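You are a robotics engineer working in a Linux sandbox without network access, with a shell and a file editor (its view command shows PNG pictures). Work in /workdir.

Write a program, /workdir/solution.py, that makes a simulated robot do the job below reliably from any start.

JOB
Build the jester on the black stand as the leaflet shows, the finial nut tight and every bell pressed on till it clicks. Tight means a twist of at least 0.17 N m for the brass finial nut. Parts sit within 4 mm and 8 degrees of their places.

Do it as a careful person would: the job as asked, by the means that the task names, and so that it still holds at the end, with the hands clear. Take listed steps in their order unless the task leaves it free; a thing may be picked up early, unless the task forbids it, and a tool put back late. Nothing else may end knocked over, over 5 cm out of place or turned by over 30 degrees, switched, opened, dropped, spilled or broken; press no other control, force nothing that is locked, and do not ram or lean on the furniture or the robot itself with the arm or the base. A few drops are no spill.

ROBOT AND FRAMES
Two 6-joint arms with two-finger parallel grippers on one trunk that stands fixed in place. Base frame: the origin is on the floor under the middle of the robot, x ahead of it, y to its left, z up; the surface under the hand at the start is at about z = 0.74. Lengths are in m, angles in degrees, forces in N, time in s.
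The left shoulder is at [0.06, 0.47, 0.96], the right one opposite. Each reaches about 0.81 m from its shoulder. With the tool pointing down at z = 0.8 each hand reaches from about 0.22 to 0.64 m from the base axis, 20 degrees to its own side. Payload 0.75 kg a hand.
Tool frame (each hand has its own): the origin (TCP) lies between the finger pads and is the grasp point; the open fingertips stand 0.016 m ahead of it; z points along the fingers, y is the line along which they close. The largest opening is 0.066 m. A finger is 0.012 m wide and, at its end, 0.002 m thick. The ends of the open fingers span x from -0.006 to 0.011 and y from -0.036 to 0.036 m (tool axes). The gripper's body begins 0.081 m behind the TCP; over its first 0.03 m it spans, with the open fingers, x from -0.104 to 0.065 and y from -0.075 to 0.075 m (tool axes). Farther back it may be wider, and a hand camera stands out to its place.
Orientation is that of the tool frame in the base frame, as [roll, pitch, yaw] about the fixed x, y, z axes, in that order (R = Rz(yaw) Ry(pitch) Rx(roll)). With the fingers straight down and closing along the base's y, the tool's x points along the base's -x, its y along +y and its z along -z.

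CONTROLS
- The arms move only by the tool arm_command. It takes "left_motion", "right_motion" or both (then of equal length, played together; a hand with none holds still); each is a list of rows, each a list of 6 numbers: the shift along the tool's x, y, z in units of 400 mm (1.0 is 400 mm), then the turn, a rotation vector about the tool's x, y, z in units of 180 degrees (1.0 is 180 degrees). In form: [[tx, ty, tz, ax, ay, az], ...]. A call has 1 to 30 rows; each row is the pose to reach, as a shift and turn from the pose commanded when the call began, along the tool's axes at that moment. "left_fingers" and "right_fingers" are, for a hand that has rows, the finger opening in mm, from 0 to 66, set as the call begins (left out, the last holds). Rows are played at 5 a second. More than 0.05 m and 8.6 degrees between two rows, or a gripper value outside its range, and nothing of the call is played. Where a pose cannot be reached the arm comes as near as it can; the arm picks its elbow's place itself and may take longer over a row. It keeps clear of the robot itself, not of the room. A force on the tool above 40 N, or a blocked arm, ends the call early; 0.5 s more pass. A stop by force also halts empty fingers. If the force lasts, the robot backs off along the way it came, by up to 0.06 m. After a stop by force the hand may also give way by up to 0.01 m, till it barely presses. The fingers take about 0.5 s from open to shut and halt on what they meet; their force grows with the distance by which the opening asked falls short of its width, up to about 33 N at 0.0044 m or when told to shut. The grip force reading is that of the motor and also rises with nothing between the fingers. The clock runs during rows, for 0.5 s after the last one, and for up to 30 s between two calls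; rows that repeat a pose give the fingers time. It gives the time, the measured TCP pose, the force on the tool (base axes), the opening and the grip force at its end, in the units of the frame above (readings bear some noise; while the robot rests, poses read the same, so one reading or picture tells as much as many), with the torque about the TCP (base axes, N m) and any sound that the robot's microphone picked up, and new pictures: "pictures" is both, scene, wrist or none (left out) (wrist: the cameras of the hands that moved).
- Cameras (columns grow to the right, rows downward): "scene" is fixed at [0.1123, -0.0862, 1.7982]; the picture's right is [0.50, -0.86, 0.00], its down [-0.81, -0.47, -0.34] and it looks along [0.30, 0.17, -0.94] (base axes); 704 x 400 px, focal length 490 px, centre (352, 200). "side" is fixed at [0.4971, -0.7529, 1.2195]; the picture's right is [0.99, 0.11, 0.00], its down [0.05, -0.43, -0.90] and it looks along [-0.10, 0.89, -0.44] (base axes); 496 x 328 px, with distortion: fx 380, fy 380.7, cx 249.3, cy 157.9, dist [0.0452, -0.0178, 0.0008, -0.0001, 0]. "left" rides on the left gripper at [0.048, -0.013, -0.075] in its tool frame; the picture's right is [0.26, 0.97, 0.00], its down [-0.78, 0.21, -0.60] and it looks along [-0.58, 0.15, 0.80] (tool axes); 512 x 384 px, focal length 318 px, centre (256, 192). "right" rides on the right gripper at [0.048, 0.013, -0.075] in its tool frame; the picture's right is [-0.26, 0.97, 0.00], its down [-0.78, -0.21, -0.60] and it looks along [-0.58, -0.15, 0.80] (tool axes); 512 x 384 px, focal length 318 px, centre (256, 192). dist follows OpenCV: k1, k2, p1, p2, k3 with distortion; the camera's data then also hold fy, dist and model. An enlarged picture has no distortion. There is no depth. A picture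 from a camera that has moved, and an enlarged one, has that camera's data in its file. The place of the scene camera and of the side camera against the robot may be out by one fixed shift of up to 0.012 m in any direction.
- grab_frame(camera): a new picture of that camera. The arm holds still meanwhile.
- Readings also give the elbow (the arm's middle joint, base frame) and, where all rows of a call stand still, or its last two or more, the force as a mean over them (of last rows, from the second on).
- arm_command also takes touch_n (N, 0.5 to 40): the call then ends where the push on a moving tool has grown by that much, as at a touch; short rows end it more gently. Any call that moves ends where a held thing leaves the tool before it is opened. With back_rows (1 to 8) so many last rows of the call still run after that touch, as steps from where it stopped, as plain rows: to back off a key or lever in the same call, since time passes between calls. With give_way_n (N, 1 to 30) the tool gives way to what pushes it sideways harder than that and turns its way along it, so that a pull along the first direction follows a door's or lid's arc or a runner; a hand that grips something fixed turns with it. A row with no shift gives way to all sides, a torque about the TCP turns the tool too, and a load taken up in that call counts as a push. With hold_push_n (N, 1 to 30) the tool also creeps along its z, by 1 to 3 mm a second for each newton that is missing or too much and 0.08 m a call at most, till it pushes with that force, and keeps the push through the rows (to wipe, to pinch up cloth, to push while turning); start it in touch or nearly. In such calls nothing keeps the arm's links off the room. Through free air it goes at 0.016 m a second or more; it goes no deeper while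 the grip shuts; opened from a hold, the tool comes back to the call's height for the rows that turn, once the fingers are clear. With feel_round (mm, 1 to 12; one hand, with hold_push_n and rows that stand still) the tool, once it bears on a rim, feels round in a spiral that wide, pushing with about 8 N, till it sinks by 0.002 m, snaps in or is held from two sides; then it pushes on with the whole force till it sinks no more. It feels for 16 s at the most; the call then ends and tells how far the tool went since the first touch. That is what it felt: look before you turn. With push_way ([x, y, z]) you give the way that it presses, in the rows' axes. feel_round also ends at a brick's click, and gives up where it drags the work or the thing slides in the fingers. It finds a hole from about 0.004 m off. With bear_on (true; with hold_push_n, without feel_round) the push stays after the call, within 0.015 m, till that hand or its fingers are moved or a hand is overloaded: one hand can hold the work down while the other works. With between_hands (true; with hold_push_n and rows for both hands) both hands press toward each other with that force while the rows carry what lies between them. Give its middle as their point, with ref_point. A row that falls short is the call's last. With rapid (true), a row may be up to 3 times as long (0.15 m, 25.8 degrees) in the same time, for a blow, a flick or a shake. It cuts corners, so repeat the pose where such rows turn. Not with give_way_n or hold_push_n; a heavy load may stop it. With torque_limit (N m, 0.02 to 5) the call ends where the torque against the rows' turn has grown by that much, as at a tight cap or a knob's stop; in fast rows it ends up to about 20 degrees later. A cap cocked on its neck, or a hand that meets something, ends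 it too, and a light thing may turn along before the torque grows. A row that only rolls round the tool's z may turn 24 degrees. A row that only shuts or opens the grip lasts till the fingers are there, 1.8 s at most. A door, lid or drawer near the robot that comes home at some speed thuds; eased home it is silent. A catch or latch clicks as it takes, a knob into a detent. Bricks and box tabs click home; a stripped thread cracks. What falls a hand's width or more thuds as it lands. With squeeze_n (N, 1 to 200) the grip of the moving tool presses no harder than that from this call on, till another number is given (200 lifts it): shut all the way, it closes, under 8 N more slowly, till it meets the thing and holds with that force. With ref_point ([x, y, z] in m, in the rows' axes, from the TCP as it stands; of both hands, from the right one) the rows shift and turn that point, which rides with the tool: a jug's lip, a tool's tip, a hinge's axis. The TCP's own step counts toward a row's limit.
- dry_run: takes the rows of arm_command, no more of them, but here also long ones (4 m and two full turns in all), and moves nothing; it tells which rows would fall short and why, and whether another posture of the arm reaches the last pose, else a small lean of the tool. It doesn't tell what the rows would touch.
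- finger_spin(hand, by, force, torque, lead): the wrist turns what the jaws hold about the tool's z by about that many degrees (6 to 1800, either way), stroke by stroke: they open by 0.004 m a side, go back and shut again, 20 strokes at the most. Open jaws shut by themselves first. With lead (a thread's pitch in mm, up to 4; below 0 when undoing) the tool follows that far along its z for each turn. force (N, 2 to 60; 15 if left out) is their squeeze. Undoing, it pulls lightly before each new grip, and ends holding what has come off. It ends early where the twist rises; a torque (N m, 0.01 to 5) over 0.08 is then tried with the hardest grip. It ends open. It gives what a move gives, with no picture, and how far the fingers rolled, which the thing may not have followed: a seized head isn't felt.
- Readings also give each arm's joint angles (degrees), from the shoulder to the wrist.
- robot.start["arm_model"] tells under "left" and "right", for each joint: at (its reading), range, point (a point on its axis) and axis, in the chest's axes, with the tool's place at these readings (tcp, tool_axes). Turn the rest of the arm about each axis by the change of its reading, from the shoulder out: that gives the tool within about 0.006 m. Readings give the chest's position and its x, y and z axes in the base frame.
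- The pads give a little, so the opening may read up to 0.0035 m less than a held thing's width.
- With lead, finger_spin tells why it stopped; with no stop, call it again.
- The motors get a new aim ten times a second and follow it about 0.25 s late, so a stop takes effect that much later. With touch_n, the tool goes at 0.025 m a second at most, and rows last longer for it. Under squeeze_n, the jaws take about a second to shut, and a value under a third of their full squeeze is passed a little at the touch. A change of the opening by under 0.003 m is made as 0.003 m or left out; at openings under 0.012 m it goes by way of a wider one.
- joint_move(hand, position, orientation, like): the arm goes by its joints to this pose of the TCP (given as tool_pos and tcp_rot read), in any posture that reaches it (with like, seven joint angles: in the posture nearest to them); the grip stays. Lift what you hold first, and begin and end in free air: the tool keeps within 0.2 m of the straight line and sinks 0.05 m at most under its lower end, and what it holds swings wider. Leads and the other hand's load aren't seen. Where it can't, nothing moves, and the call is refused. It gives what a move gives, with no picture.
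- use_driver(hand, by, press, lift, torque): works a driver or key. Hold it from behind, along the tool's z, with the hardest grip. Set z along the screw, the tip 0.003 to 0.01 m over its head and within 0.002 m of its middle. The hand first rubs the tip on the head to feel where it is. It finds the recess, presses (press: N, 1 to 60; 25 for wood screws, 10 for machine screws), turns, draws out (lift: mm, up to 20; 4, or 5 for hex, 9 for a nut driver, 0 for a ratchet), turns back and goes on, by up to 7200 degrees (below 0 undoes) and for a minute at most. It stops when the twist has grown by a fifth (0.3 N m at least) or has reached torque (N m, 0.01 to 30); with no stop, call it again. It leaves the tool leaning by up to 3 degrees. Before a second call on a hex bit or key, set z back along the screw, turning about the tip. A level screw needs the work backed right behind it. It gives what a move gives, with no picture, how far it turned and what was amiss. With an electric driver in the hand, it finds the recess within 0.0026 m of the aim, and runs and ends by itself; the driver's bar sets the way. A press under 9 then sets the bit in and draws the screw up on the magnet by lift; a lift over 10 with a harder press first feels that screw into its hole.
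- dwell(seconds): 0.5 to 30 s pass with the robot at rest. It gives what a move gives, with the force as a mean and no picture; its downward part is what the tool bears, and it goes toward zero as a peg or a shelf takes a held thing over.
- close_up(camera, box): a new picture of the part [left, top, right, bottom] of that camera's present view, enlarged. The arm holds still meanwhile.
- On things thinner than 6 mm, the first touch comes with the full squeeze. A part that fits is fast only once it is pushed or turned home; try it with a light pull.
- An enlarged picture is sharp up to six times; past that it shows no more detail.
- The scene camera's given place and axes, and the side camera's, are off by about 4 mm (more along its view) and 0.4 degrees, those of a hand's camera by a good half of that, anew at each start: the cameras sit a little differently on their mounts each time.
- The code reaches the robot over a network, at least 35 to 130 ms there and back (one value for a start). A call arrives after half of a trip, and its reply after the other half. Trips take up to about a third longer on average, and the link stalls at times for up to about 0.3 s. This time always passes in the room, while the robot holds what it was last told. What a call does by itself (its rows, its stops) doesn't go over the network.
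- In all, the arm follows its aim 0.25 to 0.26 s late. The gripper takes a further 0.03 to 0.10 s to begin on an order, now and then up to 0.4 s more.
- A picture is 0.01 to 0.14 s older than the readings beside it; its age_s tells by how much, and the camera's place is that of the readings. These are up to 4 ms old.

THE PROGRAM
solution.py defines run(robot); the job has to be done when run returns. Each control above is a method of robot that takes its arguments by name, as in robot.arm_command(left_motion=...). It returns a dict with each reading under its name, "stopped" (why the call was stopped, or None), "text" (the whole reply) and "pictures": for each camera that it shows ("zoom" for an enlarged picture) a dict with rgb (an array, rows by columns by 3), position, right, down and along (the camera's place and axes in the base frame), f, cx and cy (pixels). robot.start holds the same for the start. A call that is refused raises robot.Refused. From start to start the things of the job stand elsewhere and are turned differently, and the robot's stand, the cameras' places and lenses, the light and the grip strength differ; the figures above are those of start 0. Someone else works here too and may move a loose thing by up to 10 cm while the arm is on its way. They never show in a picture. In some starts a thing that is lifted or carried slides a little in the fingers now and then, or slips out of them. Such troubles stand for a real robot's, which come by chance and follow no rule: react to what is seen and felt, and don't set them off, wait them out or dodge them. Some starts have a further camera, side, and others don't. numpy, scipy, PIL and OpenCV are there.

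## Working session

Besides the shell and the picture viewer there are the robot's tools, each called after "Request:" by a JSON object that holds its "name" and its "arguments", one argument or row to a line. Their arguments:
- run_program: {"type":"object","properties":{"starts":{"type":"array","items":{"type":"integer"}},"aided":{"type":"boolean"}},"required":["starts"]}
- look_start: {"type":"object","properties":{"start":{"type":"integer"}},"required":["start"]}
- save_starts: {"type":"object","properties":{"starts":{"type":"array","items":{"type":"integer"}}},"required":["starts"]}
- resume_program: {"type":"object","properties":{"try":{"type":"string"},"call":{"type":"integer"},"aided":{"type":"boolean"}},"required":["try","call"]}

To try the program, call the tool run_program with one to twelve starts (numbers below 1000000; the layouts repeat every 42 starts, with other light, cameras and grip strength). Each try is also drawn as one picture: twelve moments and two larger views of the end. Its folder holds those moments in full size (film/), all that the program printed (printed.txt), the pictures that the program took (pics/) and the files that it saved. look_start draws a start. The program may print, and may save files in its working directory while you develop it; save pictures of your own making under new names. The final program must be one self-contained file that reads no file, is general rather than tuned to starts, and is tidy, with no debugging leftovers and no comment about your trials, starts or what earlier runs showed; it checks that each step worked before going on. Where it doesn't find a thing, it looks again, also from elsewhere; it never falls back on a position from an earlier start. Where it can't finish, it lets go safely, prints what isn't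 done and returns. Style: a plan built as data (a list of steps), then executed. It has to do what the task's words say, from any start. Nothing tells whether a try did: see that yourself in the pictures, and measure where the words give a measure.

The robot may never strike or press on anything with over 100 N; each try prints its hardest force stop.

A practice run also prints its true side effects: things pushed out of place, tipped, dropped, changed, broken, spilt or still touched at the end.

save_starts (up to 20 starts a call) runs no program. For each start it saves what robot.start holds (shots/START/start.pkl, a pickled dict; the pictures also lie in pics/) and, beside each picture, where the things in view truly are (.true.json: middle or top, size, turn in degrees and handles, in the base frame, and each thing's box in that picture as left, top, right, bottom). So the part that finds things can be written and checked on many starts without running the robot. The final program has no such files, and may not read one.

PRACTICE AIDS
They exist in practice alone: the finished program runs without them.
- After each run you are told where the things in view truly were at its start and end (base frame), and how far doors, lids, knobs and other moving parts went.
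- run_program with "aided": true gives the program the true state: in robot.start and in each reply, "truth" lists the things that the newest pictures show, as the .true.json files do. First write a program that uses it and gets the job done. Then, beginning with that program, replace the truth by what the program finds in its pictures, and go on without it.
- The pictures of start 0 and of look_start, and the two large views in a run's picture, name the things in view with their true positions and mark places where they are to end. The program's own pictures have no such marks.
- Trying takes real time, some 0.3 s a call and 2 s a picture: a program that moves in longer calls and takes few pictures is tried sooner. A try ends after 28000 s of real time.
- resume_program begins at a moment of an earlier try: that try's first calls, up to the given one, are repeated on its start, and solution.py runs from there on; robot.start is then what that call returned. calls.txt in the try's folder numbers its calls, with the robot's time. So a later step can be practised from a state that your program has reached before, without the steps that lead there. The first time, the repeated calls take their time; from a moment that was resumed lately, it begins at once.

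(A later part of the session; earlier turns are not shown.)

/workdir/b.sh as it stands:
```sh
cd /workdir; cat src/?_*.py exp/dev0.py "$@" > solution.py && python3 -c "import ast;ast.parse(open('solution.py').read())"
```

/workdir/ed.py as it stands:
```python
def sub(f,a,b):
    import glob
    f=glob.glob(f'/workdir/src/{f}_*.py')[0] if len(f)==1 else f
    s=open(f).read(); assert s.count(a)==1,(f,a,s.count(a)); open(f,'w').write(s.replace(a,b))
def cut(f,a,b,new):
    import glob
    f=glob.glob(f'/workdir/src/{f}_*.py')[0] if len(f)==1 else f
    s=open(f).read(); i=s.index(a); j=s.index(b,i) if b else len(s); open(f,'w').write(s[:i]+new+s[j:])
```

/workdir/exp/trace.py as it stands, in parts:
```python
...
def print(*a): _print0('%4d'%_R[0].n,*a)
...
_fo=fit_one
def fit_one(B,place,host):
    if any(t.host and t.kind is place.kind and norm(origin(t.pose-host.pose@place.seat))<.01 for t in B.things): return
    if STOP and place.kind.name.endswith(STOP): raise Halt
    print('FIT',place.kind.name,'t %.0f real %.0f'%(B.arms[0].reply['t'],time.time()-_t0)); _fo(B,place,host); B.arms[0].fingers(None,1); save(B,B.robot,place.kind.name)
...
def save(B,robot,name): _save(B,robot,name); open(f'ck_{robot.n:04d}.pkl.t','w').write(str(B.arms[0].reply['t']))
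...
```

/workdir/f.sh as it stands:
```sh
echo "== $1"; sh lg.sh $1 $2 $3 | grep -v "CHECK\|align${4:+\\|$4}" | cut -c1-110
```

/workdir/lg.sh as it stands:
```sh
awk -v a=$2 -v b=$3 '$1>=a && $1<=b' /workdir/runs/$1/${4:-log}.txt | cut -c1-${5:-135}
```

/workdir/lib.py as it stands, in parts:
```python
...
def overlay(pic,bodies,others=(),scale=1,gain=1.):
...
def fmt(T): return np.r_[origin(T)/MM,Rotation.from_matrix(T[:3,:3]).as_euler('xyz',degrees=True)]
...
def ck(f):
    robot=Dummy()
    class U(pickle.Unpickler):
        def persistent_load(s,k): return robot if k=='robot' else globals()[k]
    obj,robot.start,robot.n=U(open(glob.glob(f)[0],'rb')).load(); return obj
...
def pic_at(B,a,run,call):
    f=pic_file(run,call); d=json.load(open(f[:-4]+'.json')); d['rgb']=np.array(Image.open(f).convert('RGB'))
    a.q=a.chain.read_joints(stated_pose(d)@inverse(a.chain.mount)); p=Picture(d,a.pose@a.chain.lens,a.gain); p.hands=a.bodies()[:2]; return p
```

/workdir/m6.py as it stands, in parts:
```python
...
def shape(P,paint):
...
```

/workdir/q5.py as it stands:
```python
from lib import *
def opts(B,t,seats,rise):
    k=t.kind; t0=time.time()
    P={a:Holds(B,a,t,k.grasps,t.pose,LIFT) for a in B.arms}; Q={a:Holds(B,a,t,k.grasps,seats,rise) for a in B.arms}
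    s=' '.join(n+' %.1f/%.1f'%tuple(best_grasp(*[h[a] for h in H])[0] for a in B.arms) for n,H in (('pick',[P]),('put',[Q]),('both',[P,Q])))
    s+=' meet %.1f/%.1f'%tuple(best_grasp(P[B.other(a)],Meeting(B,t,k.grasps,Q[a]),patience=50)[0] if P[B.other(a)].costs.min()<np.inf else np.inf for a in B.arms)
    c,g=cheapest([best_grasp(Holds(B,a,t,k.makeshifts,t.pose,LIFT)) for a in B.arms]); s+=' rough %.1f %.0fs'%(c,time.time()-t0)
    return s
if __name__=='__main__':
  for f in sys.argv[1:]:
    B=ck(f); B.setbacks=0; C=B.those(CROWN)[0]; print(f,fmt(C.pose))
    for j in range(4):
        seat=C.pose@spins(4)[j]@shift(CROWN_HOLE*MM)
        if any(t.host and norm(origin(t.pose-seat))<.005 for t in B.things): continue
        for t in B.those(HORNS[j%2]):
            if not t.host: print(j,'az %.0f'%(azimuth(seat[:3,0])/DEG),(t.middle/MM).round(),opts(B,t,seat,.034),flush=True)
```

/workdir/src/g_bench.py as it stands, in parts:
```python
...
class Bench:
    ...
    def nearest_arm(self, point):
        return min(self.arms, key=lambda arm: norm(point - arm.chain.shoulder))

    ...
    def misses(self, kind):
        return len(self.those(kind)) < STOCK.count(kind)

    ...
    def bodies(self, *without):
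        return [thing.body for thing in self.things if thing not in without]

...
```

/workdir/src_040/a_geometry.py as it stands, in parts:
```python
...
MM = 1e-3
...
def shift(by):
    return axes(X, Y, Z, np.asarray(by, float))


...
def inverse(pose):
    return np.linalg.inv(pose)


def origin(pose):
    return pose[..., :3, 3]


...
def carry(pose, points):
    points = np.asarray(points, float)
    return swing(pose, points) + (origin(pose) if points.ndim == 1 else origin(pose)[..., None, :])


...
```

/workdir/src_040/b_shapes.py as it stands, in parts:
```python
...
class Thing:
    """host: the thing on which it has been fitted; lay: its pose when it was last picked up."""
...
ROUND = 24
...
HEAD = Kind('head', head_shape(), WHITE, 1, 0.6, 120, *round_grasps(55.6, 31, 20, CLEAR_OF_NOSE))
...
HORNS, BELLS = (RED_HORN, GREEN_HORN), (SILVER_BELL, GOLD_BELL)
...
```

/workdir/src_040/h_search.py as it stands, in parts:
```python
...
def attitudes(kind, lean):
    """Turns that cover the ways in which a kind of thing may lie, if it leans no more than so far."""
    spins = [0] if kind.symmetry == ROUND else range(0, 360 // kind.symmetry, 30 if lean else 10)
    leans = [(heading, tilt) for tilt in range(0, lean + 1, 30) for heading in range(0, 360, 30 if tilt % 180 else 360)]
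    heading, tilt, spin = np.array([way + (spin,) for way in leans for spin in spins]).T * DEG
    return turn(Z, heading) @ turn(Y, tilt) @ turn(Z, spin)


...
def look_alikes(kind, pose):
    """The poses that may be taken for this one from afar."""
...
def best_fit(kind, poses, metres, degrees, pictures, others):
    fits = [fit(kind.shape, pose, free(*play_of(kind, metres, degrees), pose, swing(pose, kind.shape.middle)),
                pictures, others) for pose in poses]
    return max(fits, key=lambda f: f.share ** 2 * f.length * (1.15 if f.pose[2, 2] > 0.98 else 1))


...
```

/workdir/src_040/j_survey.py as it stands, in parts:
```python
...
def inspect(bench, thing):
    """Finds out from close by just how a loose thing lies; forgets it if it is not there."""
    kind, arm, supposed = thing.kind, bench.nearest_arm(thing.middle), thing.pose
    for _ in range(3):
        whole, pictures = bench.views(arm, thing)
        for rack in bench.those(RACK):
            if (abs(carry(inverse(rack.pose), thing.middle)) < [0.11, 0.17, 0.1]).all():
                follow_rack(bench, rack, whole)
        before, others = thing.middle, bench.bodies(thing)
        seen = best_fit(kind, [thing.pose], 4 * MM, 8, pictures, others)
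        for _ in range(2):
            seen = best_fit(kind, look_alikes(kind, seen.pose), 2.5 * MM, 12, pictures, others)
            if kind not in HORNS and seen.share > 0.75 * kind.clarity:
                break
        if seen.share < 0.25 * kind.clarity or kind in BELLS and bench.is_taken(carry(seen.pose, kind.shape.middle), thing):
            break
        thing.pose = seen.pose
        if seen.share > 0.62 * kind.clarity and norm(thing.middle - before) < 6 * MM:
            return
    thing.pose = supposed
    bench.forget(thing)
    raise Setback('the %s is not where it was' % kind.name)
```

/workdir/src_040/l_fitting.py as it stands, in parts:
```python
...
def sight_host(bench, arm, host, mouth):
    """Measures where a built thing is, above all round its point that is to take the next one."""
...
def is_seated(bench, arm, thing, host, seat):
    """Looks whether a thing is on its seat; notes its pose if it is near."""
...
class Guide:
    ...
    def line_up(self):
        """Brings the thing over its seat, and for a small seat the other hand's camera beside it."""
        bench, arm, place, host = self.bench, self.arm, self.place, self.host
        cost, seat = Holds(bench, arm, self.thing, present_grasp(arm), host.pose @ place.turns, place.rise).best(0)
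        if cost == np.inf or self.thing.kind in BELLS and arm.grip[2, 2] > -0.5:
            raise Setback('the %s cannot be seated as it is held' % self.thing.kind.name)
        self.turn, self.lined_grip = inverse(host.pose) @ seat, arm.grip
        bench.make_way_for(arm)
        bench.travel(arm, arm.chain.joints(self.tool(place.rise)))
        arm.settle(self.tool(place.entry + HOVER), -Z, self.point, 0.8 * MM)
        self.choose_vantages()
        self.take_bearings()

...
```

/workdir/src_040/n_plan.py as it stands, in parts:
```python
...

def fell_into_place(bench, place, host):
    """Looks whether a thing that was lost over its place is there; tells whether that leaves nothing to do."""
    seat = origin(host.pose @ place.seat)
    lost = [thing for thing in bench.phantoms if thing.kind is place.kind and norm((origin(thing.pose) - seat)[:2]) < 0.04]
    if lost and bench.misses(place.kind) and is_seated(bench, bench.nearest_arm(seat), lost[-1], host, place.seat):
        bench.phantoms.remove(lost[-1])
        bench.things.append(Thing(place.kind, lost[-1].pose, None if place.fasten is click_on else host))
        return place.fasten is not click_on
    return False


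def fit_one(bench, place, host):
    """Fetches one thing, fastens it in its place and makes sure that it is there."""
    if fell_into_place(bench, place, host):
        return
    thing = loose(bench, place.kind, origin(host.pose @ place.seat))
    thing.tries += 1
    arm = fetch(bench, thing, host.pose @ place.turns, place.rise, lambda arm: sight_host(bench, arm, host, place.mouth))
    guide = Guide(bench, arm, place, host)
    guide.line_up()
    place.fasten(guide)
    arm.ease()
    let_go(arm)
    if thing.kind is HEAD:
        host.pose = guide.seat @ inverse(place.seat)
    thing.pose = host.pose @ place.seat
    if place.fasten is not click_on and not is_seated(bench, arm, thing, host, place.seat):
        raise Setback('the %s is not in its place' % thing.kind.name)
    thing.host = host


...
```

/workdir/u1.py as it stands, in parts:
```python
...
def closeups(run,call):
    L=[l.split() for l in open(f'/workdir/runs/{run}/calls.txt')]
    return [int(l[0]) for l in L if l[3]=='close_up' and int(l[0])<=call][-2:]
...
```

```bash
cd /workdir && cat src/h_search.py; cat lib.py; cat u1.py; cat ed.py
```

```text
# ---------------------------------------------------------------- finding things

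SEARCHED = np.array([[-0.185, -0.66], [0.36, 0.6]])


def attitudes(kind, lean):
    """Turns that cover the ways in which a kind of thing may lie, if it leans no more than so far."""
    spins = [0] if kind.symmetry == ROUND else range(0, 360 // kind.symmetry, 30 if lean else 10)
    leans = [(heading, tilt) for tilt in range(0, lean + 1, 30) for heading in range(0, 360, 30 if tilt % 180 else 360)]
    heading, tilt, spin = np.array([way + (spin,) for way in leans for spin in spins]).T * DEG
    return turn(Z, heading) @ turn(Y, tilt) @ turn(Z, spin)


def distinct(poses, count, degrees):
    """The first so many poses that differ in their turn."""
    chosen = []
    while len(poses) and len(chosen) < count:
        chosen.append(poses[0])
        poses = poses[norm(gap(poses[0], poses)[:, 3:], axis=1) > degrees * DEG]
    return np.array(chosen)


def play_of(kind, metres, degrees, tilting=True):
    """The sizes of the likely shifts and turns of a resting thing, in its own axes."""
    tilt = min(degrees, kind.lean / 2) * tilting
    return [metres, metres, metres * tilt / degrees], [tilt, tilt, degrees * (kind.symmetry != ROUND)]


def look_alikes(kind, pose):
    """The poses that may be taken for this one from afar."""
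    middle = kind.shape.middle
    if kind.symmetry == ROUND:
        return shift(carry(pose, middle)) @ attitudes(kind, kind.lean) @ shift(-middle)
    if kind in HORNS:
        roll, flip = lattice(range(0, 360, 45), [0, 180]).T * DEG
        heart = HORN_PIN * MM / 2
        return pose @ shift(heart) @ turn(unit(heart), roll) @ turn(Y, flip) @ shift(-heart)
    return pose @ turn(Z, np.arange(0, 360 / kind.symmetry, 15) * DEG)


def best_fit(kind, poses, metres, degrees, pictures, others):
    fits = [fit(kind.shape, pose, free(*play_of(kind, metres, degrees), pose, swing(pose, kind.shape.middle)),
                pictures, others) for pose in poses]
    return max(fits, key=lambda f: f.share ** 2 * f.length * (1.15 if f.pose[2, 2] > 0.98 else 1))


class Search:
    """Finds things by their paints in whole pictures, leaving out what is known already."""

    def __init__(self, bench, pictures, known):
        self.bench, self.pictures = bench, pictures
        self.votes = [self.paint_votes(picture) for picture in pictures]
        for thing in known:
            self.explain(thing)

    def paint_votes(self, picture):
        """For each paint and pixel, whether a thing of that paint is there (100), is not (-100) or is hidden (0)."""
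        places = picture.on_level(picture.pixels(1), MAT_Z).reshape(picture.rgb.shape)
        plan = carry(inverse(self.bench.mat), places)[..., :2]
        seen = ~picture.covered(picture.hands) & (plan[..., 0] > SEARCHED[0, 0])
        colours = picture.blurred(1.4)
        logs = np.log(colours + 12)
        surroundings = cv2.medianBlur(np.minimum(colours * 0.7, 255).astype(np.uint8), 45) / 0.7
        foreign = np.ones(seen.shape)
        for ground in (self.bench.on_mat(places, -10 * MM), ~self.bench.on_mat(places, 3 * MM)):
            near = ground & seen & (abs(plan) < MAT_HALF + 0.06).all(-1)
            if near.any():
                change = logs[ground] - np.median(logs[near], 0)
                foreign[ground] *= np.maximum(ramp(np.ptp(change, axis=1), 0.1, 0.2),
                                              ramp(abs(change[:, 1] + 0.1), 0.35, 0.5))
        foreign = np.maximum(foreign, ramp(norm(logs - np.log(surroundings + 12), axis=-1), 0.12, 0.3))
        likeness = likenesses(colours) * foreign
        light, patch = logs[..., 1], np.ones((9, 9))
        glints = cv2.morphologyEx(light, cv2.MORPH_CLOSE, patch) - cv2.morphologyEx(light, cv2.MORPH_OPEN, patch)
        likeness[SILVER] = (ramp(cv2.dilate(glints, patch), 0.2, 0.4) * ramp(np.ptp(logs, axis=-1), 0.4, 0.25)
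                            * ramp(cv2.dilate(colours[..., 1], patch), 110, 150))
        return ((200 * likeness - 100) * seen).astype(np.int8)

    def explain(self, thing):
        """Takes away the votes where a thing is, but for those of a horn that may lie on it."""
        for picture, votes in zip(self.pictures, self.votes):
            covered = picture.covered([thing.body])
            for paint in PAINTS:
                horn = paint in (RED, GREEN) and paint != thing.kind.paint
                votes[paint, covered] = np.maximum(votes[paint, covered], -40) if horn else 0

    def poll(self, paint, points):
        """Each picture's votes for a paint at a stack of points."""
        for picture, votes in zip(self.pictures, self.votes):
            uv = picture.project(points)
            columns, rows = np.moveaxis(np.clip(uv + 0.5, 0, picture.size - 1).astype(int), -1, 0)
            yield picture, votes[paint, rows, columns] * picture.shows(uv, 0) / 100

    def places(self, kind, height):
        """Places where the pictures agree on a patch of the kind's paint, the clearest first."""
        cell = 4 * MM
        xs, ys = (np.arange(low, high, cell) for low, high in SEARCHED.T)
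        found = []
        for level in (0.003, 0.02, 0.045) if kind in HORNS else (height,):
            points = carry(self.bench.mat, np.stack(np.broadcast_arrays(xs[:, None], ys, level), -1))
            votes = np.array([votes for _, votes in self.poll(kind.paint, points)])
            width = np.clip(0.25 * kind.shape.radius, 4 * MM, 20 * MM) / cell
            ayes, cast = (cv2.GaussianBlur(v.sum(0), (0, 0), width) for v in (np.maximum(votes, 0), abs(votes)))
            shares = ayes / (cast + 0.7)
            shares -= 0.8 * cv2.GaussianBlur(shares, (0, 0), 4 * width)
            peaks = (shares > 0.12) & (shares >= cv2.dilate(shares, np.ones((5, 5))))
            found += zip(shares[peaks], points[peaks])
        return [point for _, point in sorted(found, key=lambda place: -place[0])]

    def match(self, kind, poses, count, tilting):
        """Moves the most promising poses about till the shape's paints cover most votes."""
        shape, random = kind.shape, np.random.default_rng(0)
        paints = shape.paints[shape.skin_faces]
        picked = random.choice(np.nonzero((paints == kind.paint) | (kind.lean > 90))[0], 200)
        points, normals = shape.skin[picked], shape.normals[shape.skin_faces[picked]]
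        paints = np.where(np.isin(paints[picked], (kind.paint, DARK)), paints[picked], ANY)

        def marks(poses):
            places, facing, total = carry(poses, points), swing(poses, normals), 0
            for picture, votes in self.poll(paints, places):
                sights = origin(picture.pose) - places
                total = total + (votes * np.maximum(dot(facing, sights), 0) / dot(sights, sights) ** 1.5).sum(-1)
            return total

        poses = distinct(poses[np.argsort(-marks(poses))], 3 * count, 40 if kind.lean > 90 else 5)
        metres, degrees = play_of(kind, 0.08 * shape.radius, 10, tilting)
        for scale in (1, 0.8, 0.6, 0.4, 0.25):
            steps = np.r_[[np.zeros(6)], random.normal(size=(30, 6))] * scale
            moves = frame(steps[:, 3:] * degrees * DEG, steps[:, :3] * metres + shape.middle) @ shift(-shape.middle)
            trials = poses[:, None] @ moves
            results = marks(trials)
            poses = trials[range(len(poses)), results.argmax(1)]
        return distinct(poses[np.argsort(-results.max(1))], count, 25)

    def candidate(self, kind, place, heart):
        """The best fit of a kind of thing whose paint has its heart near a place."""
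        upright = shift(np.r_[place[:2], self.bench.floor(place) + heart[2]]) @ attitudes(kind, 0) @ shift(-heart)
        if kind is LEAFLET:
            x, y, yaw = lattice(np.arange(0.17, 0.33, 0.02), np.arange(-0.3, 0.31, 0.03), range(-24, 25, 8)).T
            upright = self.bench.mat @ shift(np.c_[x, y, 0 * x + TABLE_Z - MAT_Z]) @ turn(Z, yaw * DEG)
        if kind.symmetry == ROUND:
            was_lost = any(phantom.kind is kind for phantom in self.bench.phantoms)
            poses = look_alikes(kind, upright[0]) if was_lost else upright
        elif kind in HORNS:
            poses = self.match(kind, shift(place) @ attitudes(kind, kind.lean) @ shift(-heart), 5, True)
        else:
            poses = self.match(kind, upright, 2, False)
        if kind is HEAD:
            poses = np.r_[poses, self.match(kind, shift(place) @ attitudes(kind, kind.lean) @ shift(-heart), 2, True)]
        pictures = [picture for picture, vote in self.poll(kind.paint, place) if vote or kind.shape.radius > 0.03]
        return best_fit(kind, poses, 3.5 * MM, 5, pictures, self.bench.bodies())

    def find(self, kind):
        """Adds the likeliest further thing of a kind to the bench, if there is one."""
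        heart = kind.shape.skin[kind.shape.paints[kind.shape.skin_faces] == kind.paint].mean(0)
        tried, fits = [], []
        for place in self.places(kind, heart[2]):
            if len(tried) < 5 and all(norm(place - other) > 15 * MM for other in tried):
                tried.append(place)
                fits.append(self.candidate(kind, place, heart))
                fits[-1].share *= not self.bench.is_taken(carry(fits[-1].pose, kind.shape.middle))
                fits[-1].share *= 0.85 ** (len(fits) - 1)
                for phantom in self.bench.phantoms:
                    if phantom.kind is kind and norm(origin(phantom.pose - fits[-1].pose)) < 12 * MM:
                        fits[-1].share *= 0.7
                if fits[-1].share > 0.55 * kind.clarity:
                    break
        best = max(fits, key=lambda f: f.share, default=None)
        if best and best.share > 0.25 * kind.clarity:
            self.bench.things.append(Thing(kind, best.pose))
            self.explain(self.bench.things[-1])
import glob,pickle,sys,time,os
for _f in sorted(glob.glob('/workdir/src/?_*.py')): exec(compile(open(_f).read(),_f,'exec'))
from mont import mont
from plot import panel
from PIL import Image
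np.set_printoptions(linewidth=200,suppress=True,precision=2)
def load(f): return pickle.load(open(f,'rb'))
def readpose(r,h): return frame(Rotation.from_euler('xyz',r[h+'_tcp_rot'],degrees=True).as_rotvec(),r[h+'_tool_pos'])
def overlay(pic,bodies,others=(),scale=1,gain=1.):
    im=np.clip(pic.rgb*gain,0,255).astype(np.uint8).copy()
    if scale!=1: im=cv2.resize(im,None,fx=scale,fy=scale,interpolation=cv2.INTER_CUBIC)
    for i,(sh,po) in enumerate(bodies):
        e=Edges(pic,sh,po,list(others)+[b for j,b in enumerate(bodies) if j!=i],1.2*MM)
        b,m=e.pulls(np.zeros(len(e.uv)),0.25*MM)
        for (u,v),w in zip(e.uv,b):
            cv2.circle(im,(int(((u+.5)*scale-.5)*16),int(((v+.5)*scale-.5)*16)),14,(0,255,0) if w>.3 else (255,0,255),-1,cv2.LINE_AA,4)
    return im
def fmt(T): return np.r_[origin(T)/MM,Rotation.from_matrix(T[:3,:3]).as_euler('xyz',degrees=True)]
def sub(f,a,b):
    s=open(f).read(); assert a in s,(f,a); open(f,'w').write(s.replace(a,b))
class Dummy: pass
def ck(f):
    robot=Dummy()
    class U(pickle.Unpickler):
        def persistent_load(s,k): return robot if k=='robot' else globals()[k]
    obj,robot.start,robot.n=U(open(glob.glob(f)[0],'rb')).load(); return obj
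def survey_data(n):
    B,out,ds=ck(f'/workdir/runs/017_start{n}/ck_*'); pics=[]
    for side,q,q2,d in out:
        a=B.arms[side=='right']; a.q=q; B.other(a).q=q2
        p=Picture(d,a.pose@a.chain.lens,a.gain); p.hands=a.bodies()[:2]+B.other(a).bodies(); pics.append(p)
    return B,pics
STARTS=[0,1,2,4,7,9,10,12,14,16,17]
def view_data(n):
    B,out=ck(sorted(glob.glob(f'/workdir/runs/018_start{n}/ck_*'))[-1]); res=[]
    for i,g,ps in out:
        for p in ps: p.rgb=(p.data['rgb']*g).astype(np.float32)
        res.append((B.things[i],ps[:2],ps[2:]))
    return B,res
VS=[1,2,7,9,12,16,19]
import json
def run_pics(B,run,lo,hi):
    out=[]
    for f in sorted(glob.glob(f'/workdir/runs/{run}/pics/*_*.png')):
        b=os.path.basename(f)[:-4]; k,side=int(b.split('_')[0]),b.split('_')[1]
        if lo<=k<=hi and side in ('left','right'):
            d=json.load(open(f[:-4]+'.json')); d['rgb']=np.array(Image.open(f).convert('RGB')); a=B.arms[side=='right']
            q=a.chain.read_joints(stated_pose(d)@inverse(a.chain.mount)); p=Picture(d,a.chain.predict(q)[0],a.gain); p.hands=a.bodies(q,.066)[:2]+B.other(a).bodies(); p.k=k; out.append(p)
    return out
def pic_file(run,call):
    L=[l.split() for l in open(f'/workdir/runs/{run}/calls.txt')]; ks=[int(l[0]) for l in L if l[3] in('grab_frame','close_up')]
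    fs=sorted(glob.glob(f'/workdir/runs/{run}/pics/*.png'),key=lambda f:int(os.path.basename(f).split('_')[0]))
    return fs[ks.index(max(k for k in ks if k<=call))-len(ks)]
def pic_at(B,a,run,call):
    f=pic_file(run,call); d=json.load(open(f[:-4]+'.json')); d['rgb']=np.array(Image.open(f).convert('RGB'))
    a.q=a.chain.read_joints(stated_pose(d)@inverse(a.chain.mount)); p=Picture(d,a.pose@a.chain.lens,a.gain); p.hands=a.bodies()[:2]; return p
from lib import *
run='039_start17'
def closeups(run,call):
    L=[l.split() for l in open(f'/workdir/runs/{run}/calls.txt')]
    return [int(l[0]) for l in L if l[3]=='close_up' and int(l[0])<=call][-2:]
if __name__=='__main__':
    B=ck(f'runs/{run}/ck_1084s.pkl'); a=B.arms[0]; t=B.those(NUT)[0]
    shapes={'old':NUT.shape}
    for r,h,o in ((10,2.2,2.9),(9.8,2.4,2.9),(10,2.5,2.9),(9.8,2.7,2.9),(10,2.5,3.3)):
        shapes[r,h,o]=Shape(loft([(0.01, 8),(o-.05,8), (o, 0), (r, 0), (12.5, h), (12.5, 13.7), (4.8, 17.3), (6.5, 21.6), (4, 25.7), (0.01, 26.8)], [ANY,ANY]+[YELLOW]*7), grain=1.5 * MM)
    ims=[]
    for call in (896,950,1097,1142,1224,1305):
        ps=[pic_at(B,a,run,c) for c in closeups(run,call)]
        NUT.lean=150
        out=[]
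        for k,sh in shapes.items():
            NUT.shape=sh
            f=best_fit(NUT,look_alikes(NUT,t.pose) if k=='old' else [f.pose],2.5*MM,12,ps,B.bodies(t)); out.append('%.2f'%f.share)
            if k==(10.4,2.2): ims+=[overlay(p,[(sh,f.pose)]) for p in ps]
        print(call,out,fmt(f.pose))
def sub(f,a,b):
    import glob
    f=glob.glob(f'/workdir/src/{f}_*.py')[0] if len(f)==1 else f
    s=open(f).read(); assert s.count(a)==1,(f,a,s.count(a)); open(f,'w').write(s.replace(a,b))
def cut(f,a,b,new):
    import glob
    f=glob.glob(f'/workdir/src/{f}_*.py')[0] if len(f)==1 else f
    s=open(f).read(); i=s.index(a); j=s.index(b,i) if b else len(s); open(f,'w').write(s[:i]+new+s[j:])
```

```bash
cd /workdir && sh f.sh 040_start60 540 800 | cut -c1-170 | head -70; ls runs/040_start60/ck*
```

```text
== 040_start60
 545    follow_host stand 0.77 [0.3 -0.2 0.0 0.0 0.0 -0.0] #102
 545    is_seated frill 0.44 [-0.1 0.5 0.5 -0.1 -0.1 -0.7] #103
 546 Done: put the frill on the post
 546 FIT head t 1020 real 965
 554    inspect head 0.76 [367.1 242.0 776.8] moved 1.3 tilt 0 #104
 562    follow_host stand 0.64 [0.1 0.2 0.0 0.0 0.0 -0.0] #105
 562    sight_host stand 0.71 [-0.0 -0.1 0.0 0.0 0.0 0.0] #106
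 562    sight_host stand 0.72 [-0.0 -0.1 0.1 0.0 0.0 0.3] #107
 562   take left head cost 0.2 w 56/66 lean 22 tilt 0 [-0.6 -2.2 25.6]
 567    close_on head 0.76 [0.0 -0.2 0.0 0.0 0.0 1.0] #108
 574    shut w 53.8 [0.0 -0.0 -0.4]
 577    grip1 0.62 [-0.2 0.1 -0.1 0.1 -0.1 0.2] w 53.8 #109
 577 INJ drop head
 580 Setback: INJ dropped at tilt 70
 580   free_hands
 584 FIT head t 1079 real 1011
 584   look_for
 625    inspect head 0.11 [341.1 -128.9 776.2] moved 0.0 tilt 14 #110
 625 Setback: the head is not where it was
 625   free_hands
 629 FIT head t 1158 real 1080
 629   look_for
 697    inspect head 0.09 [339.3 -127.1 782.3] moved 0.0 tilt 6 #111
 697 Setback: the head is not where it was
 697   free_hands
 701 FIT head t 1296 real 1189
 701   look_for
 768    inspect head 0.09 [340.8 -127.3 782.1] moved 0.0 tilt 6 #112
 768 Setback: the head is not where it was
 768   free_hands
 772 FIT head t 1440 real 1296
 772   look_for
runs/040_start60/ck_0061.pkl
runs/040_start60/ck_0061.pkl.t
runs/040_start60/ck_0129.pkl
runs/040_start60/ck_0129.pkl.t
runs/040_start60/ck_0168s.pkl
runs/040_start60/ck_0250.pkl
runs/040_start60/ck_0250.pkl.t
runs/040_start60/ck_0316.pkl
runs/040_start60/ck_0316.pkl.t
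runs/040_start60/ck_0392.pkl
runs/040_start60/ck_0392.pkl.t
runs/040_start60/ck_0472.pkl
runs/040_start60/ck_0472.pkl.t
runs/040_start60/ck_0546.pkl
runs/040_start60/ck_0546.pkl.t
runs/040_start60/ck_0580s.pkl
runs/040_start60/ck_0625s.pkl
runs/040_start60/ck_0697s.pkl
runs/040_start60/ck_0768s.pkl
runs/040_start60/ck_0844s.pkl
runs/040_start60/ck_0861s.pkl
runs/040_start60/ck_0894s.pkl
runs/040_start60/ck_0967s.pkl
runs/040_start60/ck_1020s.pkl
runs/040_start60/ck_1169s.pkl
runs/040_start60/ck_1242s.pkl
```

```bash
cd /workdir && cat > u5.py <<'EOF'
from lib import *
from u1 import closeups
run='040_start60'
ims=[]
for call in (625,697,768):
    B=ck(f'runs/{run}/ck_{call:04d}s.pkl'); t=[p for p in B.phantoms if p.kind is HEAD][-1]; a=B.nearest_arm(t.middle)
    ps=[pic_at(B,a,run,c) for c in closeups(run,call)]
    print(fmt(t.pose),HEAD.lean,len(attitudes(HEAD,HEAD.lean)))
    m=HEAD.shape.middle
    t0=time.time()
    poses=shift(t.middle)@attitudes(HEAD,HEAD.lean)[::5]@shift(-m)
    f=best_fit(HEAD,poses,4*MM,12,ps,B.bodies(t)); print(call,len(poses),'%.2f'%f.share,fmt(f.pose),time.time()-t0)
    f=best_fit(HEAD,look_alikes(HEAD,f.pose),2.5*MM,12,ps,B.bodies(t)); print(call,'%.2f'%f.share,fmt(f.pose),carry(f.pose,m),time.time()-t0)
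    ims+=[overlay(p,[(HEAD.shape,f.pose)]) for p in ps]
Image.fromarray(np.vstack([np.hstack(ims[i:i+2]) for i in (0,2,4)])).resize((768,864)).save('v/a.png')
EOF
python3 u5.py; grep -n "HEAD" src/b_shapes.py src/i_handling.py
```

```text
[ 342.37 -135.7   749.05   11.14   -9.19 -130.12] 120 588
625 118 0.53 [ 341.26 -154.23  771.69   79.09  -11.74 -177.92] 6.092590808868408
625 0.51 [ 340.96 -154.17  771.6    79.79  -16.74 -177.61] [ 0.34 -0.13  0.78] 7.365914583206177
[ 338.35 -124.4   754.42   -2.16    5.55  -91.43] 120 588
697 118 0.58 [ 341.22 -154.46  771.57   79.14  -14.81 -177.4 ] 6.028601408004761
697 0.59 [ 341.25 -154.47  771.54   79.15  -14.71 -177.41] [ 0.34 -0.13  0.78] 7.270657062530518
[ 340.41 -124.58  754.26   -2.79    5.02 -110.25] 120 588
768 118 0.56 [ 340.72 -153.89  771.56   79.64  -16.12 -177.48] 5.824645757675171
768 0.56 [ 340.73 -153.9   771.55   79.63  -16.03 -177.52] [ 0.34 -0.13  0.78] 6.861417531967163
src/b_shapes.py:304:HEAD = Kind('head', head_shape(), WHITE, 1, 0.6, 120, *round_grasps(55.6, 31, 20, CLEAR_OF_NOSE))
src/b_shapes.py:315:STOCK = [RACK, LEAFLET, STAND, RUFF, FRILL, CROWN, HEAD, *HORNS * 2, NUT] + [GOLD_BELL] * 4 + [SILVER_BELL] * 4
```

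View /workdir/v/a.png

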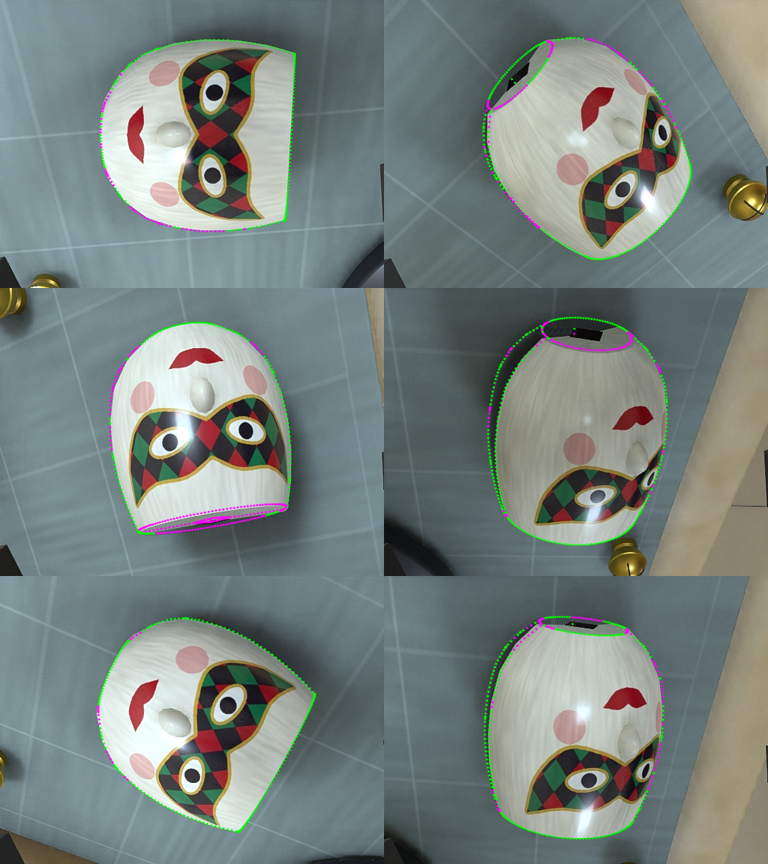

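```bash
cd /workdir && sh lg.sh 040_start56 1735 2030 | cut -c1-150 | head -90
```

```text
1739    grip1 0.60 [0.3 0.1 -0.2 0.5 0.9 -0.6] w 14.4 #264
1749    align red horn 0.60 [0.1 -0.1 -0.1 0.0 0.0 -0.0] #265
1749    align red horn 0.43 [0.7 -0.1 -0.1 0.0 0.0 -0.0] #265
1749    grip3 0.57 [-0.1 -0.0 0.1 -0.3 -0.3 0.3] w 14.4 #265
1749    align red horn 0.59 [0.0 0.1 0.1 -0.0 0.0 0.0] #266
1749    align red horn 0.47 [-0.0 0.2 0.0 -0.0 0.0 0.0] #266
1749    take_bearings crown 0.45 [0.0 0.4 0.3 -0.0 -0.0 0.5] #266
1749    take_bearings crown 0.46 [-0.0 0.4 0.3 0.0 0.1 0.6] #267
1749    bearings [0.9 -0.1 29.7] slip 0 vantages 2
1757     press 5 [2.6 1.0 12.1] F [0.3 0.2 7.4]
1758     press 8 [2.1 1.9 10.7] F [1.0 -1.7 11.5]
1760    >> 1760 stopped in row 4 (left hand): the held thing left the tool; the commanded pose is now the measured one
1760 Setback: the left arm was stopped: stopped in row 4 (left hand): the held thing left the tool; the commanded pose is now the measu
1760 CHECKPOINT 1760 setback
1760   free_hands
1764 FIT red horn t 3328 real 3430
1776    follow_host crown 0.16 [1.1 6.6 -0.4 0.6 -0.4 2.9] #268
1776    is_seated red horn 0.13 [0.2 5.5 0.2 0.9 2.3 -0.7] #269
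1776   look_for
1817    inspect red horn 0.07 [678.3 -115.0 772.9] moved 0.0 tilt 56 #270
1817 Setback: the red horn is not where it was
1817 CHECKPOINT 1817 setback
1817   free_hands
1821 FIT red horn t 3444 real 3515
1831    follow_host crown 0.19 [0.8 5.4 -1.2 -0.2 0.5 2.4] #271
1831    is_seated red horn 0.23 [-0.7 2.3 2.3 0.2 3.5 -2.2] #272
1831   look_for
1884    inspect red horn 0.06 [690.1 -108.7 754.8] moved 0.0 tilt 21 #273
1884 Setback: the red horn is not where it was
1884 CHECKPOINT 1884 setback
1884   free_hands
1888 FIT red horn t 3587 real 3607
1898    follow_host crown 0.21 [0.3 0.9 0.6 0.3 -0.6 1.1] #274
1898    is_seated red horn 0.20 [-1.0 4.0 1.9 3.3 2.1 0.1] #275
1898   look_for
1951    inspect red horn 0.04 [676.2 -119.2 783.0] moved 0.0 tilt 22 #276
1951 Setback: the red horn is not where it was
1951 CHECKPOINT 1951 setback
1951   free_hands
1955 FIT red horn t 3731 real 3700
1965    follow_host crown 0.17 [0.2 0.7 0.0 0.9 -0.3 1.0] #277
1965    is_seated red horn 0.36 [1.7 1.9 2.1 0.7 -0.3 -5.6] #278
1966 CHECKPOINT 1966 red horn
1966 Done: stand the horns in the crown
1966 FIT gold bell t 3753 real 3713
1976    inspect gold bell 0.51 [393.0 -287.4 760.1] moved 0.6 tilt 0 #279
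1984    follow_host red horn 0.26 [-3.9 -0.7 -1.7 1.1 3.3 -6.6] #280
1984   find_stand
2002    find_stand ruff 0.43 [-1.3 -2.8 0.0 -0.0 0.0 -2.2] #281
2002    find_stand ruff 0.43 [0.0 -0.1 0.0 0.0 -0.0 0.0] #282
2012    follow_face [0.0 0.0 0.0 -0.0 -0.0 0.0] #283
2012    sight_host red horn 0.10 [-2.0 -0.5 0.5 0.0 0.0 2.9] #284
2012 Setback: the red horn is not where it was
2012 CHECKPOINT 2012 setback
2012   free_hands
2016 FIT gold bell t 3854 real 3789
2024    inspect gold bell 0.46 [361.8 -209.7 760.3] moved 0.6 tilt 1 #285
```

```bash
cd /workdir && python3 - <<'EOF'
from ed import *
sub('h','''def look_alikes(kind, pose):
    """The poses that may be taken for this one from afar."""
    middle = kind.shape.middle
    if kind.symmetry == ROUND:
        return shift(carry(pose, middle)) @ attitudes(kind, kind.lean) @ shift(-middle)
''','''def look_alikes(kind, pose, doubtful=False):
    """The poses that may be taken for this one from afar."""
    middle, turns = kind.shape.middle, attitudes(kind, kind.lean)
    if kind.symmetry == ROUND or kind is HEAD and doubtful:
        return shift(carry(pose, middle)) @ turns[::len(turns) // 120 + 1] @ shift(-middle)
''')
sub('j','''            seen = best_fit(kind, look_alikes(kind, seen.pose), 2.5 * MM, 12, pictures, others)
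''','''            poses = look_alikes(kind, seen.pose, seen.share < 0.5 * kind.clarity)
            seen = best_fit(kind, poses, 2.5 * MM, 12, pictures, others)
''')
cut('n','def fell_into_place','def fit_one','''def fell_into_place(bench, place, host):
    """Looks whether a thing that was lost over its place is there; tells whether that leaves nothing to do."""
    thing = Thing(place.kind, host.pose @ place.seat, host)
    lost = [phantom for phantom in bench.phantoms
            if phantom.kind is place.kind and norm(origin(phantom.pose - thing.pose)[:2]) < 0.04]
    if not lost or not bench.misses(place.kind):
        return False
    arm = bench.nearest_arm(thing.middle)
    bench.things.append(thing)
    try:
        sight_host(bench, arm, host, place.mouth)
        seated = is_seated(bench, arm, thing, host, place.seat)
    finally:
        bench.things.remove(thing)
    if seated:
        bench.phantoms.remove(lost[-1])
        bench.things.append(Thing(place.kind, thing.pose, None if place.kind in BELLS else host))
    return seated and place.kind not in BELLS


''')
sub('n','''    if thing.kind is HEAD:
        host.pose = guide.seat @ inverse(place.seat)
''','')
sub('l','''        self.turn, self.lined_grip = inverse(host.pose) @ seat, arm.grip
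''','''        if self.thing.kind is HEAD:
            host.pose = seat @ inverse(place.seat)
        self.turn, self.lined_grip = inverse(host.pose) @ seat, arm.grip
''')
EOF
for r in 037 038 039 040; do echo $r $(ls -d runs/${r}_* | sed 's/.*start//' | while read n; do echo "$n($((n%42)))"; done); done; cat exp/inj.py; cat sum.sh; cat mk.sh
```

```text
037 0(0) 12(12) 13(13) 14(14) 15(15) 16(16) 4(4) 43(1) 48(6) 5(5) 50(8) 7(7)
038 11(11) 12(12) 13(13) 15(15) 17(17) 18(18) 19(19) 3(3) 43(1) 44(2) 7(7) 9(9)
039 17(17) 2(2) 43(1) 44(2) 45(3) 46(4) 47(5) 49(7) 50(8) 52(10) 53(11) 54(12)
040 47(5) 48(6) 51(9) 55(13) 56(14) 57(15) 58(16) 59(17) 60(18) 61(19) 84(0) 86(2)
_N=int((re.findall(r'_start(\d+)',os.getcwd())+[-1])[0]); _print0(os.getcwd(),_N); _cnt={}
_INJ=_N in INJ_STARTS
_lu=Guide.line_up
_pu=pick_up
def pick_up(B,a,t,g,*x):
    _pu(B,a,t,g,*x); k=t.kind.name; _cnt[k]=_cnt.get(k,0)+1
    if _INJ and (k,_cnt[k]) in INJ_DROPS[INJ_STARTS.index(_N)%len(INJ_DROPS)]:
        print('INJ drop',k)
        poses=next(resting_poses(B,a,B.arms)); spot=carry(poses[0],t.kind.shape.middle); hinge=unit(a.grip[1,:3]*[1,1,0])
        for tilt in (70,55,40,20,0):
            ps=shift(spot+.05*Z)@np.concatenate([spins(24)@turn(hinge,s*tilt*DEG) for s in (1,-1)])@shift(-t.kind.shape.middle)
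            c,p=Holds(B,a,t,present_grasp(a),ps,LIFT).best(0)
            if c<np.inf:
                B.make_way_for(a); B.travel(a,a.chain.joints(p@inverse(a.grip))); a.fingers(.066); raise Setback('INJ dropped at tilt %d'%tilt)
for d in "$@"; do echo "== $d"; grep "Setb\|END\|Trace\|Error\|Not done\|tight with\|thud\|crack\|left the" $d/log.txt | cut -c1-130; done
for n in "$@"; do timeout 560 python3 mock.py runs/036_start$n/ck_006?.pkl > m$n.txt 2>&1; done
```

```bash
cd /workdir && for d in runs/03[3-9]* runs/040*; do grep -n -H "left the tool" $d/log.txt | grep ">>" | while IFS=: read f n rest; do echo "$f $(head -$n $f | grep 'FIT' | tail -1 | cut -c1-30) | $(head -$((n-1)) $f | tail -1 | cut -c1-80) | $(echo $rest | cut -c1-12)"; done; done 2>/dev/null
```

```text
runs/033_start8/log.txt 1491 FIT green horn t 2876 rea | 1513    shut w 10.4 [-0.4 -0.0 0.2] | 1514 >> 1514
runs/036_start2/log.txt 1538 FIT red horn t 2977 real  | 1561    shut w 15.7 [-1.0 -0.0 1.2] | 1562 >> 1562
runs/036_start8/log.txt   61 FIT ruff t 132 real 154 |   90    shut w 28.4 [0.3 0.0 0.3] | 91 >> 91 sto
runs/037_start12/log.txt 1330 FIT green horn t 2327 rea | 1363    grip1 0.40 [0.6 0.1 -0.4 0.1 -0.6 0.2] w 12.9 #193 | 1364 >> 1364
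runs/037_start14/log.txt 1309 FIT red horn t 2396 real  | 1333   set_down | 1334 >> 1334
runs/037_start43/log.txt 1094 FIT red horn t 2051 real  | 1120    shut w 12.8 [2.2 0.0 4.3] | 1121 >> 1121
runs/037_start43/log.txt 1494 FIT red horn t 2867 real  | 1516    shut w 15.9 [-0.6 0.0 1.5] | 1518 >> 1518
runs/037_start7/log.txt  927 FIT red horn t 1609 real  |  962    draw_out rack 0.64 [-1.3 -0.2 -0.2 0.1 0.1 0.4] #145 | 963 >> 963 s
runs/037_start7/log.txt  970 FIT red horn t 1692 real  | 1048    draw_out rack 0.66 [0.7 4.8 0.2 0.5 0.8 0.6] #153 | 1049 >> 1049
runs/037_start7/log.txt 1056 FIT red horn t 1866 real  | 1132    draw_out rack 0.38 [2.3 8.2 5.8 0.2 0.0 -0.4] #161 | 1133 >> 1133
runs/038_start43/log.txt 1607 FIT gold bell t 3064 real | 1663   free_hands | 1664 >> 1664
runs/038_start7/log.txt 1391 FIT red horn t 2477 real  | 1418   set_down | 1419 >> 1419
runs/039_start17/log.txt  668 FIT nut t 1250 real 1160 |  697    shut w 24.1 [0.7 0.0 1.0] | 698 >> 698 s
runs/039_start2/log.txt  606 FIT frill t 1127 real 115 |  649    bearings [-2.1 0.3 109.2] slip 0 vantages 0 | 651 >> 651 s
runs/039_start2/log.txt 1341 FIT red horn t 2543 real  | 1364    shut w 15.4 [-1.1 -0.0 1.2] | 1365 >> 1365
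runs/039_start53/log.txt  731 FIT head t 1228 real 1379 |  761    grip1 0.60 [0.2 0.0 -0.1 -0.4 -0.1 0.3] w 54.3 #189 | 762 >> 762 s
runs/040_start56/log.txt 1664 FIT red horn t 3110 real  | 1758     press 8 [2.1 1.9 10.7] F [1.0 -1.7 11.5] | 1760 >> 1760
runs/040_start57/log.txt 1572 FIT green horn t 2853 rea | 1607   hand_over | 1608 >> 1608
```

```bash
cd /workdir && cat > exp/o.py <<'EOF'
MAXSET=12; INJ_STARTS=[102,98]; INJ_DROPS=[[('head',1)],[('head',1),('green horn',2)]]
EOF
(sh mk.sh 0 & sh mk.sh 3; wait); tail -n 12 m0.txt m3.txt; sh b.sh exp/trace.py exp/o.py exp/thumb.py exp/inj.py
```

```text
==> m0.txt <==
               ~~~~~~~^^^^^^^^^^^^^^^^^^^^^^^^^^
  File "/workdir/src/n_plan.py", line 159, in persist
    action(bench, *arguments)
    ~~~~~~^^^^^^^^^^^^^^^^^^^
  File "/workdir/src/n_plan.py", line 101, in fit_one
    arm = fetch(bench, thing, host.pose @ place.turns, place.rise, lambda arm: sight_host(bench, arm, host, place.mouth))
  File "/workdir/src/k_hands.py", line 196, in fetch
    inspect(bench, thing)
    ~~~~~~~^^^^^^^^^^^^^^
  File "/workdir/src/j_survey.py", line 94, in inspect
    poses = look_alikes(kind, seen.pose, seen.share < 0.5 * kind.clarity)
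TypeError: <lambda>() takes 2 positional arguments but 3 were given

==> m3.txt <==
               ~~~~~~~^^^^^^^^^^^^^^^^^^^^^^^^^^
  File "/workdir/src/n_plan.py", line 159, in persist
    action(bench, *arguments)
    ~~~~~~^^^^^^^^^^^^^^^^^^^
  File "/workdir/src/n_plan.py", line 101, in fit_one
    arm = fetch(bench, thing, host.pose @ place.turns, place.rise, lambda arm: sight_host(bench, arm, host, place.mouth))
  File "/workdir/src/k_hands.py", line 196, in fetch
    inspect(bench, thing)
    ~~~~~~~^^^^^^^^^^^^^^
  File "/workdir/src/j_survey.py", line 94, in inspect
    poses = look_alikes(kind, seen.pose, seen.share < 0.5 * kind.clarity)
TypeError: <lambda>() takes 2 positional arguments but 3 were given
```

```bash
cd /workdir && cat mock.py | cut -c1-220
```

```text
from lib import *
import lib,traceback
G=lib.__dict__
class Mock:
    class Refused(Exception): pass
    def __init__(s,B): s.B=B; s.start=B.robot.start; s.n=0; s.w=.02
    def reply(s):
        s.n+=1; return {'stopped':None}
    def pic(s,camera,key,box=None):
        s.n+=1; a=s.B.arms[camera=='right']; d=dict(s.start['pictures'][camera]); T=a.chain.tool(a.q,true=False)@a.chain.mount
        d.update(right=T[:3,0],down=T[:3,1],along=T[:3,2],position=T[:3,3]); return {'pictures':{key:d}}
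    def grab_frame(s,camera): return s.pic(camera,camera)
    def close_up(s,camera,box): return s.pic(camera,'zoom')
def play(s,aims,opening=None,**o):
    R=s.robot; R.n+=1; aims=s.paced([s.aim]+list(aims),.045,8*DEG); assert np.isfinite(aims).all(); s.aim=aims[-1]; s.q=s.aim-s.lag
    if opening is not None: s.width=min(max(opening,R.w*(opening==0)),.066)
    if s.held: s.held.pose=s.pose@s.grip
    if sys._getframe(2).f_code.co_name=='press_bell' and sys._getframe(2).f_locals['force']>10: s.heard='snap'
Arm.play=play; Arm.take_aim=lambda s:s.robot.reply()
G['fit']=lambda sh,p,*a,**k: Fit(p,np.eye(6),.7,.1)
G['best_fit']=lambda k,ps,*a: Fit(ps[0],np.eye(6),.7,.1)
G['look_alikes']=lambda k,p:[p]
G['locate_on_grid']=lambda *a:None
G['slit_poses']=lambda a,p:[a.pose@a.grip]
def wrap(n,f):
    o=G[n]
    def g(*a,**k): f(*a); return o(*a,**k)
    G[n]=g
def co(B,a,t,g,*x): B.robot.w=g.width-.002; T=t.pose@g.frame; print('\n ',a.side[0],t.kind.name,'lean %.0f'%(np.arccos(-T[2,2])/DEG),end='',flush=True)
wrap('close_on',co); wrap('set_down',lambda *a:print(' SET DOWN',end='')); wrap('hand_over',lambda *a:print(" PASS",end=""))
_tb=Guide.take_bearings
def tb(s):
    _tb(s)
    if s.height>.01:
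        m=carry(s.host.pose,s.place.mouth); v=m-origin(s.arm.pose@s.arm.chain.lens); print(' put lean %.0f'%(np.arccos(-s.arm.pose[2,2])/DEG),end='')
        for q in s.vantages: w=m-origin(s.bench.other(s.arm).chain.predict(q)[0]); print(' witness az %.0f el %.0f d %.2f'%(wrapped(azimuth(v)-azimuth(w))/DEG,np.arcsin(-unit(w)[2])/DEG,norm(w)),end='')
Guide.take_bearings=tb
_t=Turner.turn
def tt(s,a,p):
    r=_t(s,a,p)
    if np.size(a)>1: s.nut.pose=shift(-LEAD*np.ptp(a)*Z)@s.nut.pose
    return .3*(p>5)
Turner.turn=tt
def lk(s): return s.nut.pose[2,3]-s.crown.pose[2,3]-.022,0
Turner.look=lk
def fs(B,p): G['follow_face'](B,p) if 0 else None
G['survey']=G['measure_stand']=lambda B:None
import q5,q6
for k in ('Holds','Meeting','best_grasp'): setattr(q5,k,G[k])
_sd=G['set_down']
def sd(B,a,*x):
    t=a.held; _sd(B,a,*x); print(' at',(t.middle/MM).round(),q5.opts(B,t,x[0].poses,x[0].rise) if x and x[0] and t.kind in HORNS else '',end='')
G['set_down']=sd
_ri=Setback.__init__
def si(s,*a):
    _ri(s,*a); print('\n    [',' < '.join(f'{f.name}:{f.lineno}' for f in traceback.extract_stack()[-2:-8:-1] if f.name!='g'),']',end='')
Setback.__init__=si
def go(B):
    R=Mock(B); B.robot=R; B.dice=np.random.default_rng(0); B.setbacks=0
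    for a in B.arms: a.robot=R
    if os.environ.get('TIP'):
        for t in B.things:
            if t.kind in BELLS: t.pose=shift(np.r_[t.middle[:2],MAT_Z+.0095])@turn(Z,B.dice.random()*6.28)@turn(X,float(os.environ['TIP'])*DEG)@shift(-t.kind.shape.middle)
    G['Bench']=type('B',(),{'__new__':lambda c,r:B,'park':Bench.park}); t0=time.time(); G['run'](R); print('\ncalls',R.n,'%.0fs'%(time.time()-t0)); G['Bench']=Bench
if __name__=='__main__':
    for f in sys.argv[1:]: print('=====',f); go(ck(f))
```

```bash
cd /workdir && sed -i "s/G\['look_alikes'\]=lambda k,p:\[p\]/G['look_alikes']=lambda k,p,*a:[p]/" mock.py && (sh mk.sh 0 & sh mk.sh 3; wait); tail -n 4 m0.txt m3.txt; sh b.sh exp/trace.py exp/o.py exp/thumb.py exp/inj.py
```

```text
==> m0.txt <==
  r gold bell lean 34 put lean 37 witness az 86 el 26 d 0.21
  l gold bell lean 15 put lean 15 witness az -95 el 22 d 0.21Done: press the gold bells on the horns

calls 1191 83s

==> m3.txt <==
  l gold bell lean 15 put lean 15 witness az -95 el 24 d 0.21
  l gold bell lean 3 put lean 7 witness az -93 el 15 d 0.16Done: press the gold bells on the horns

calls 1229 112s
```

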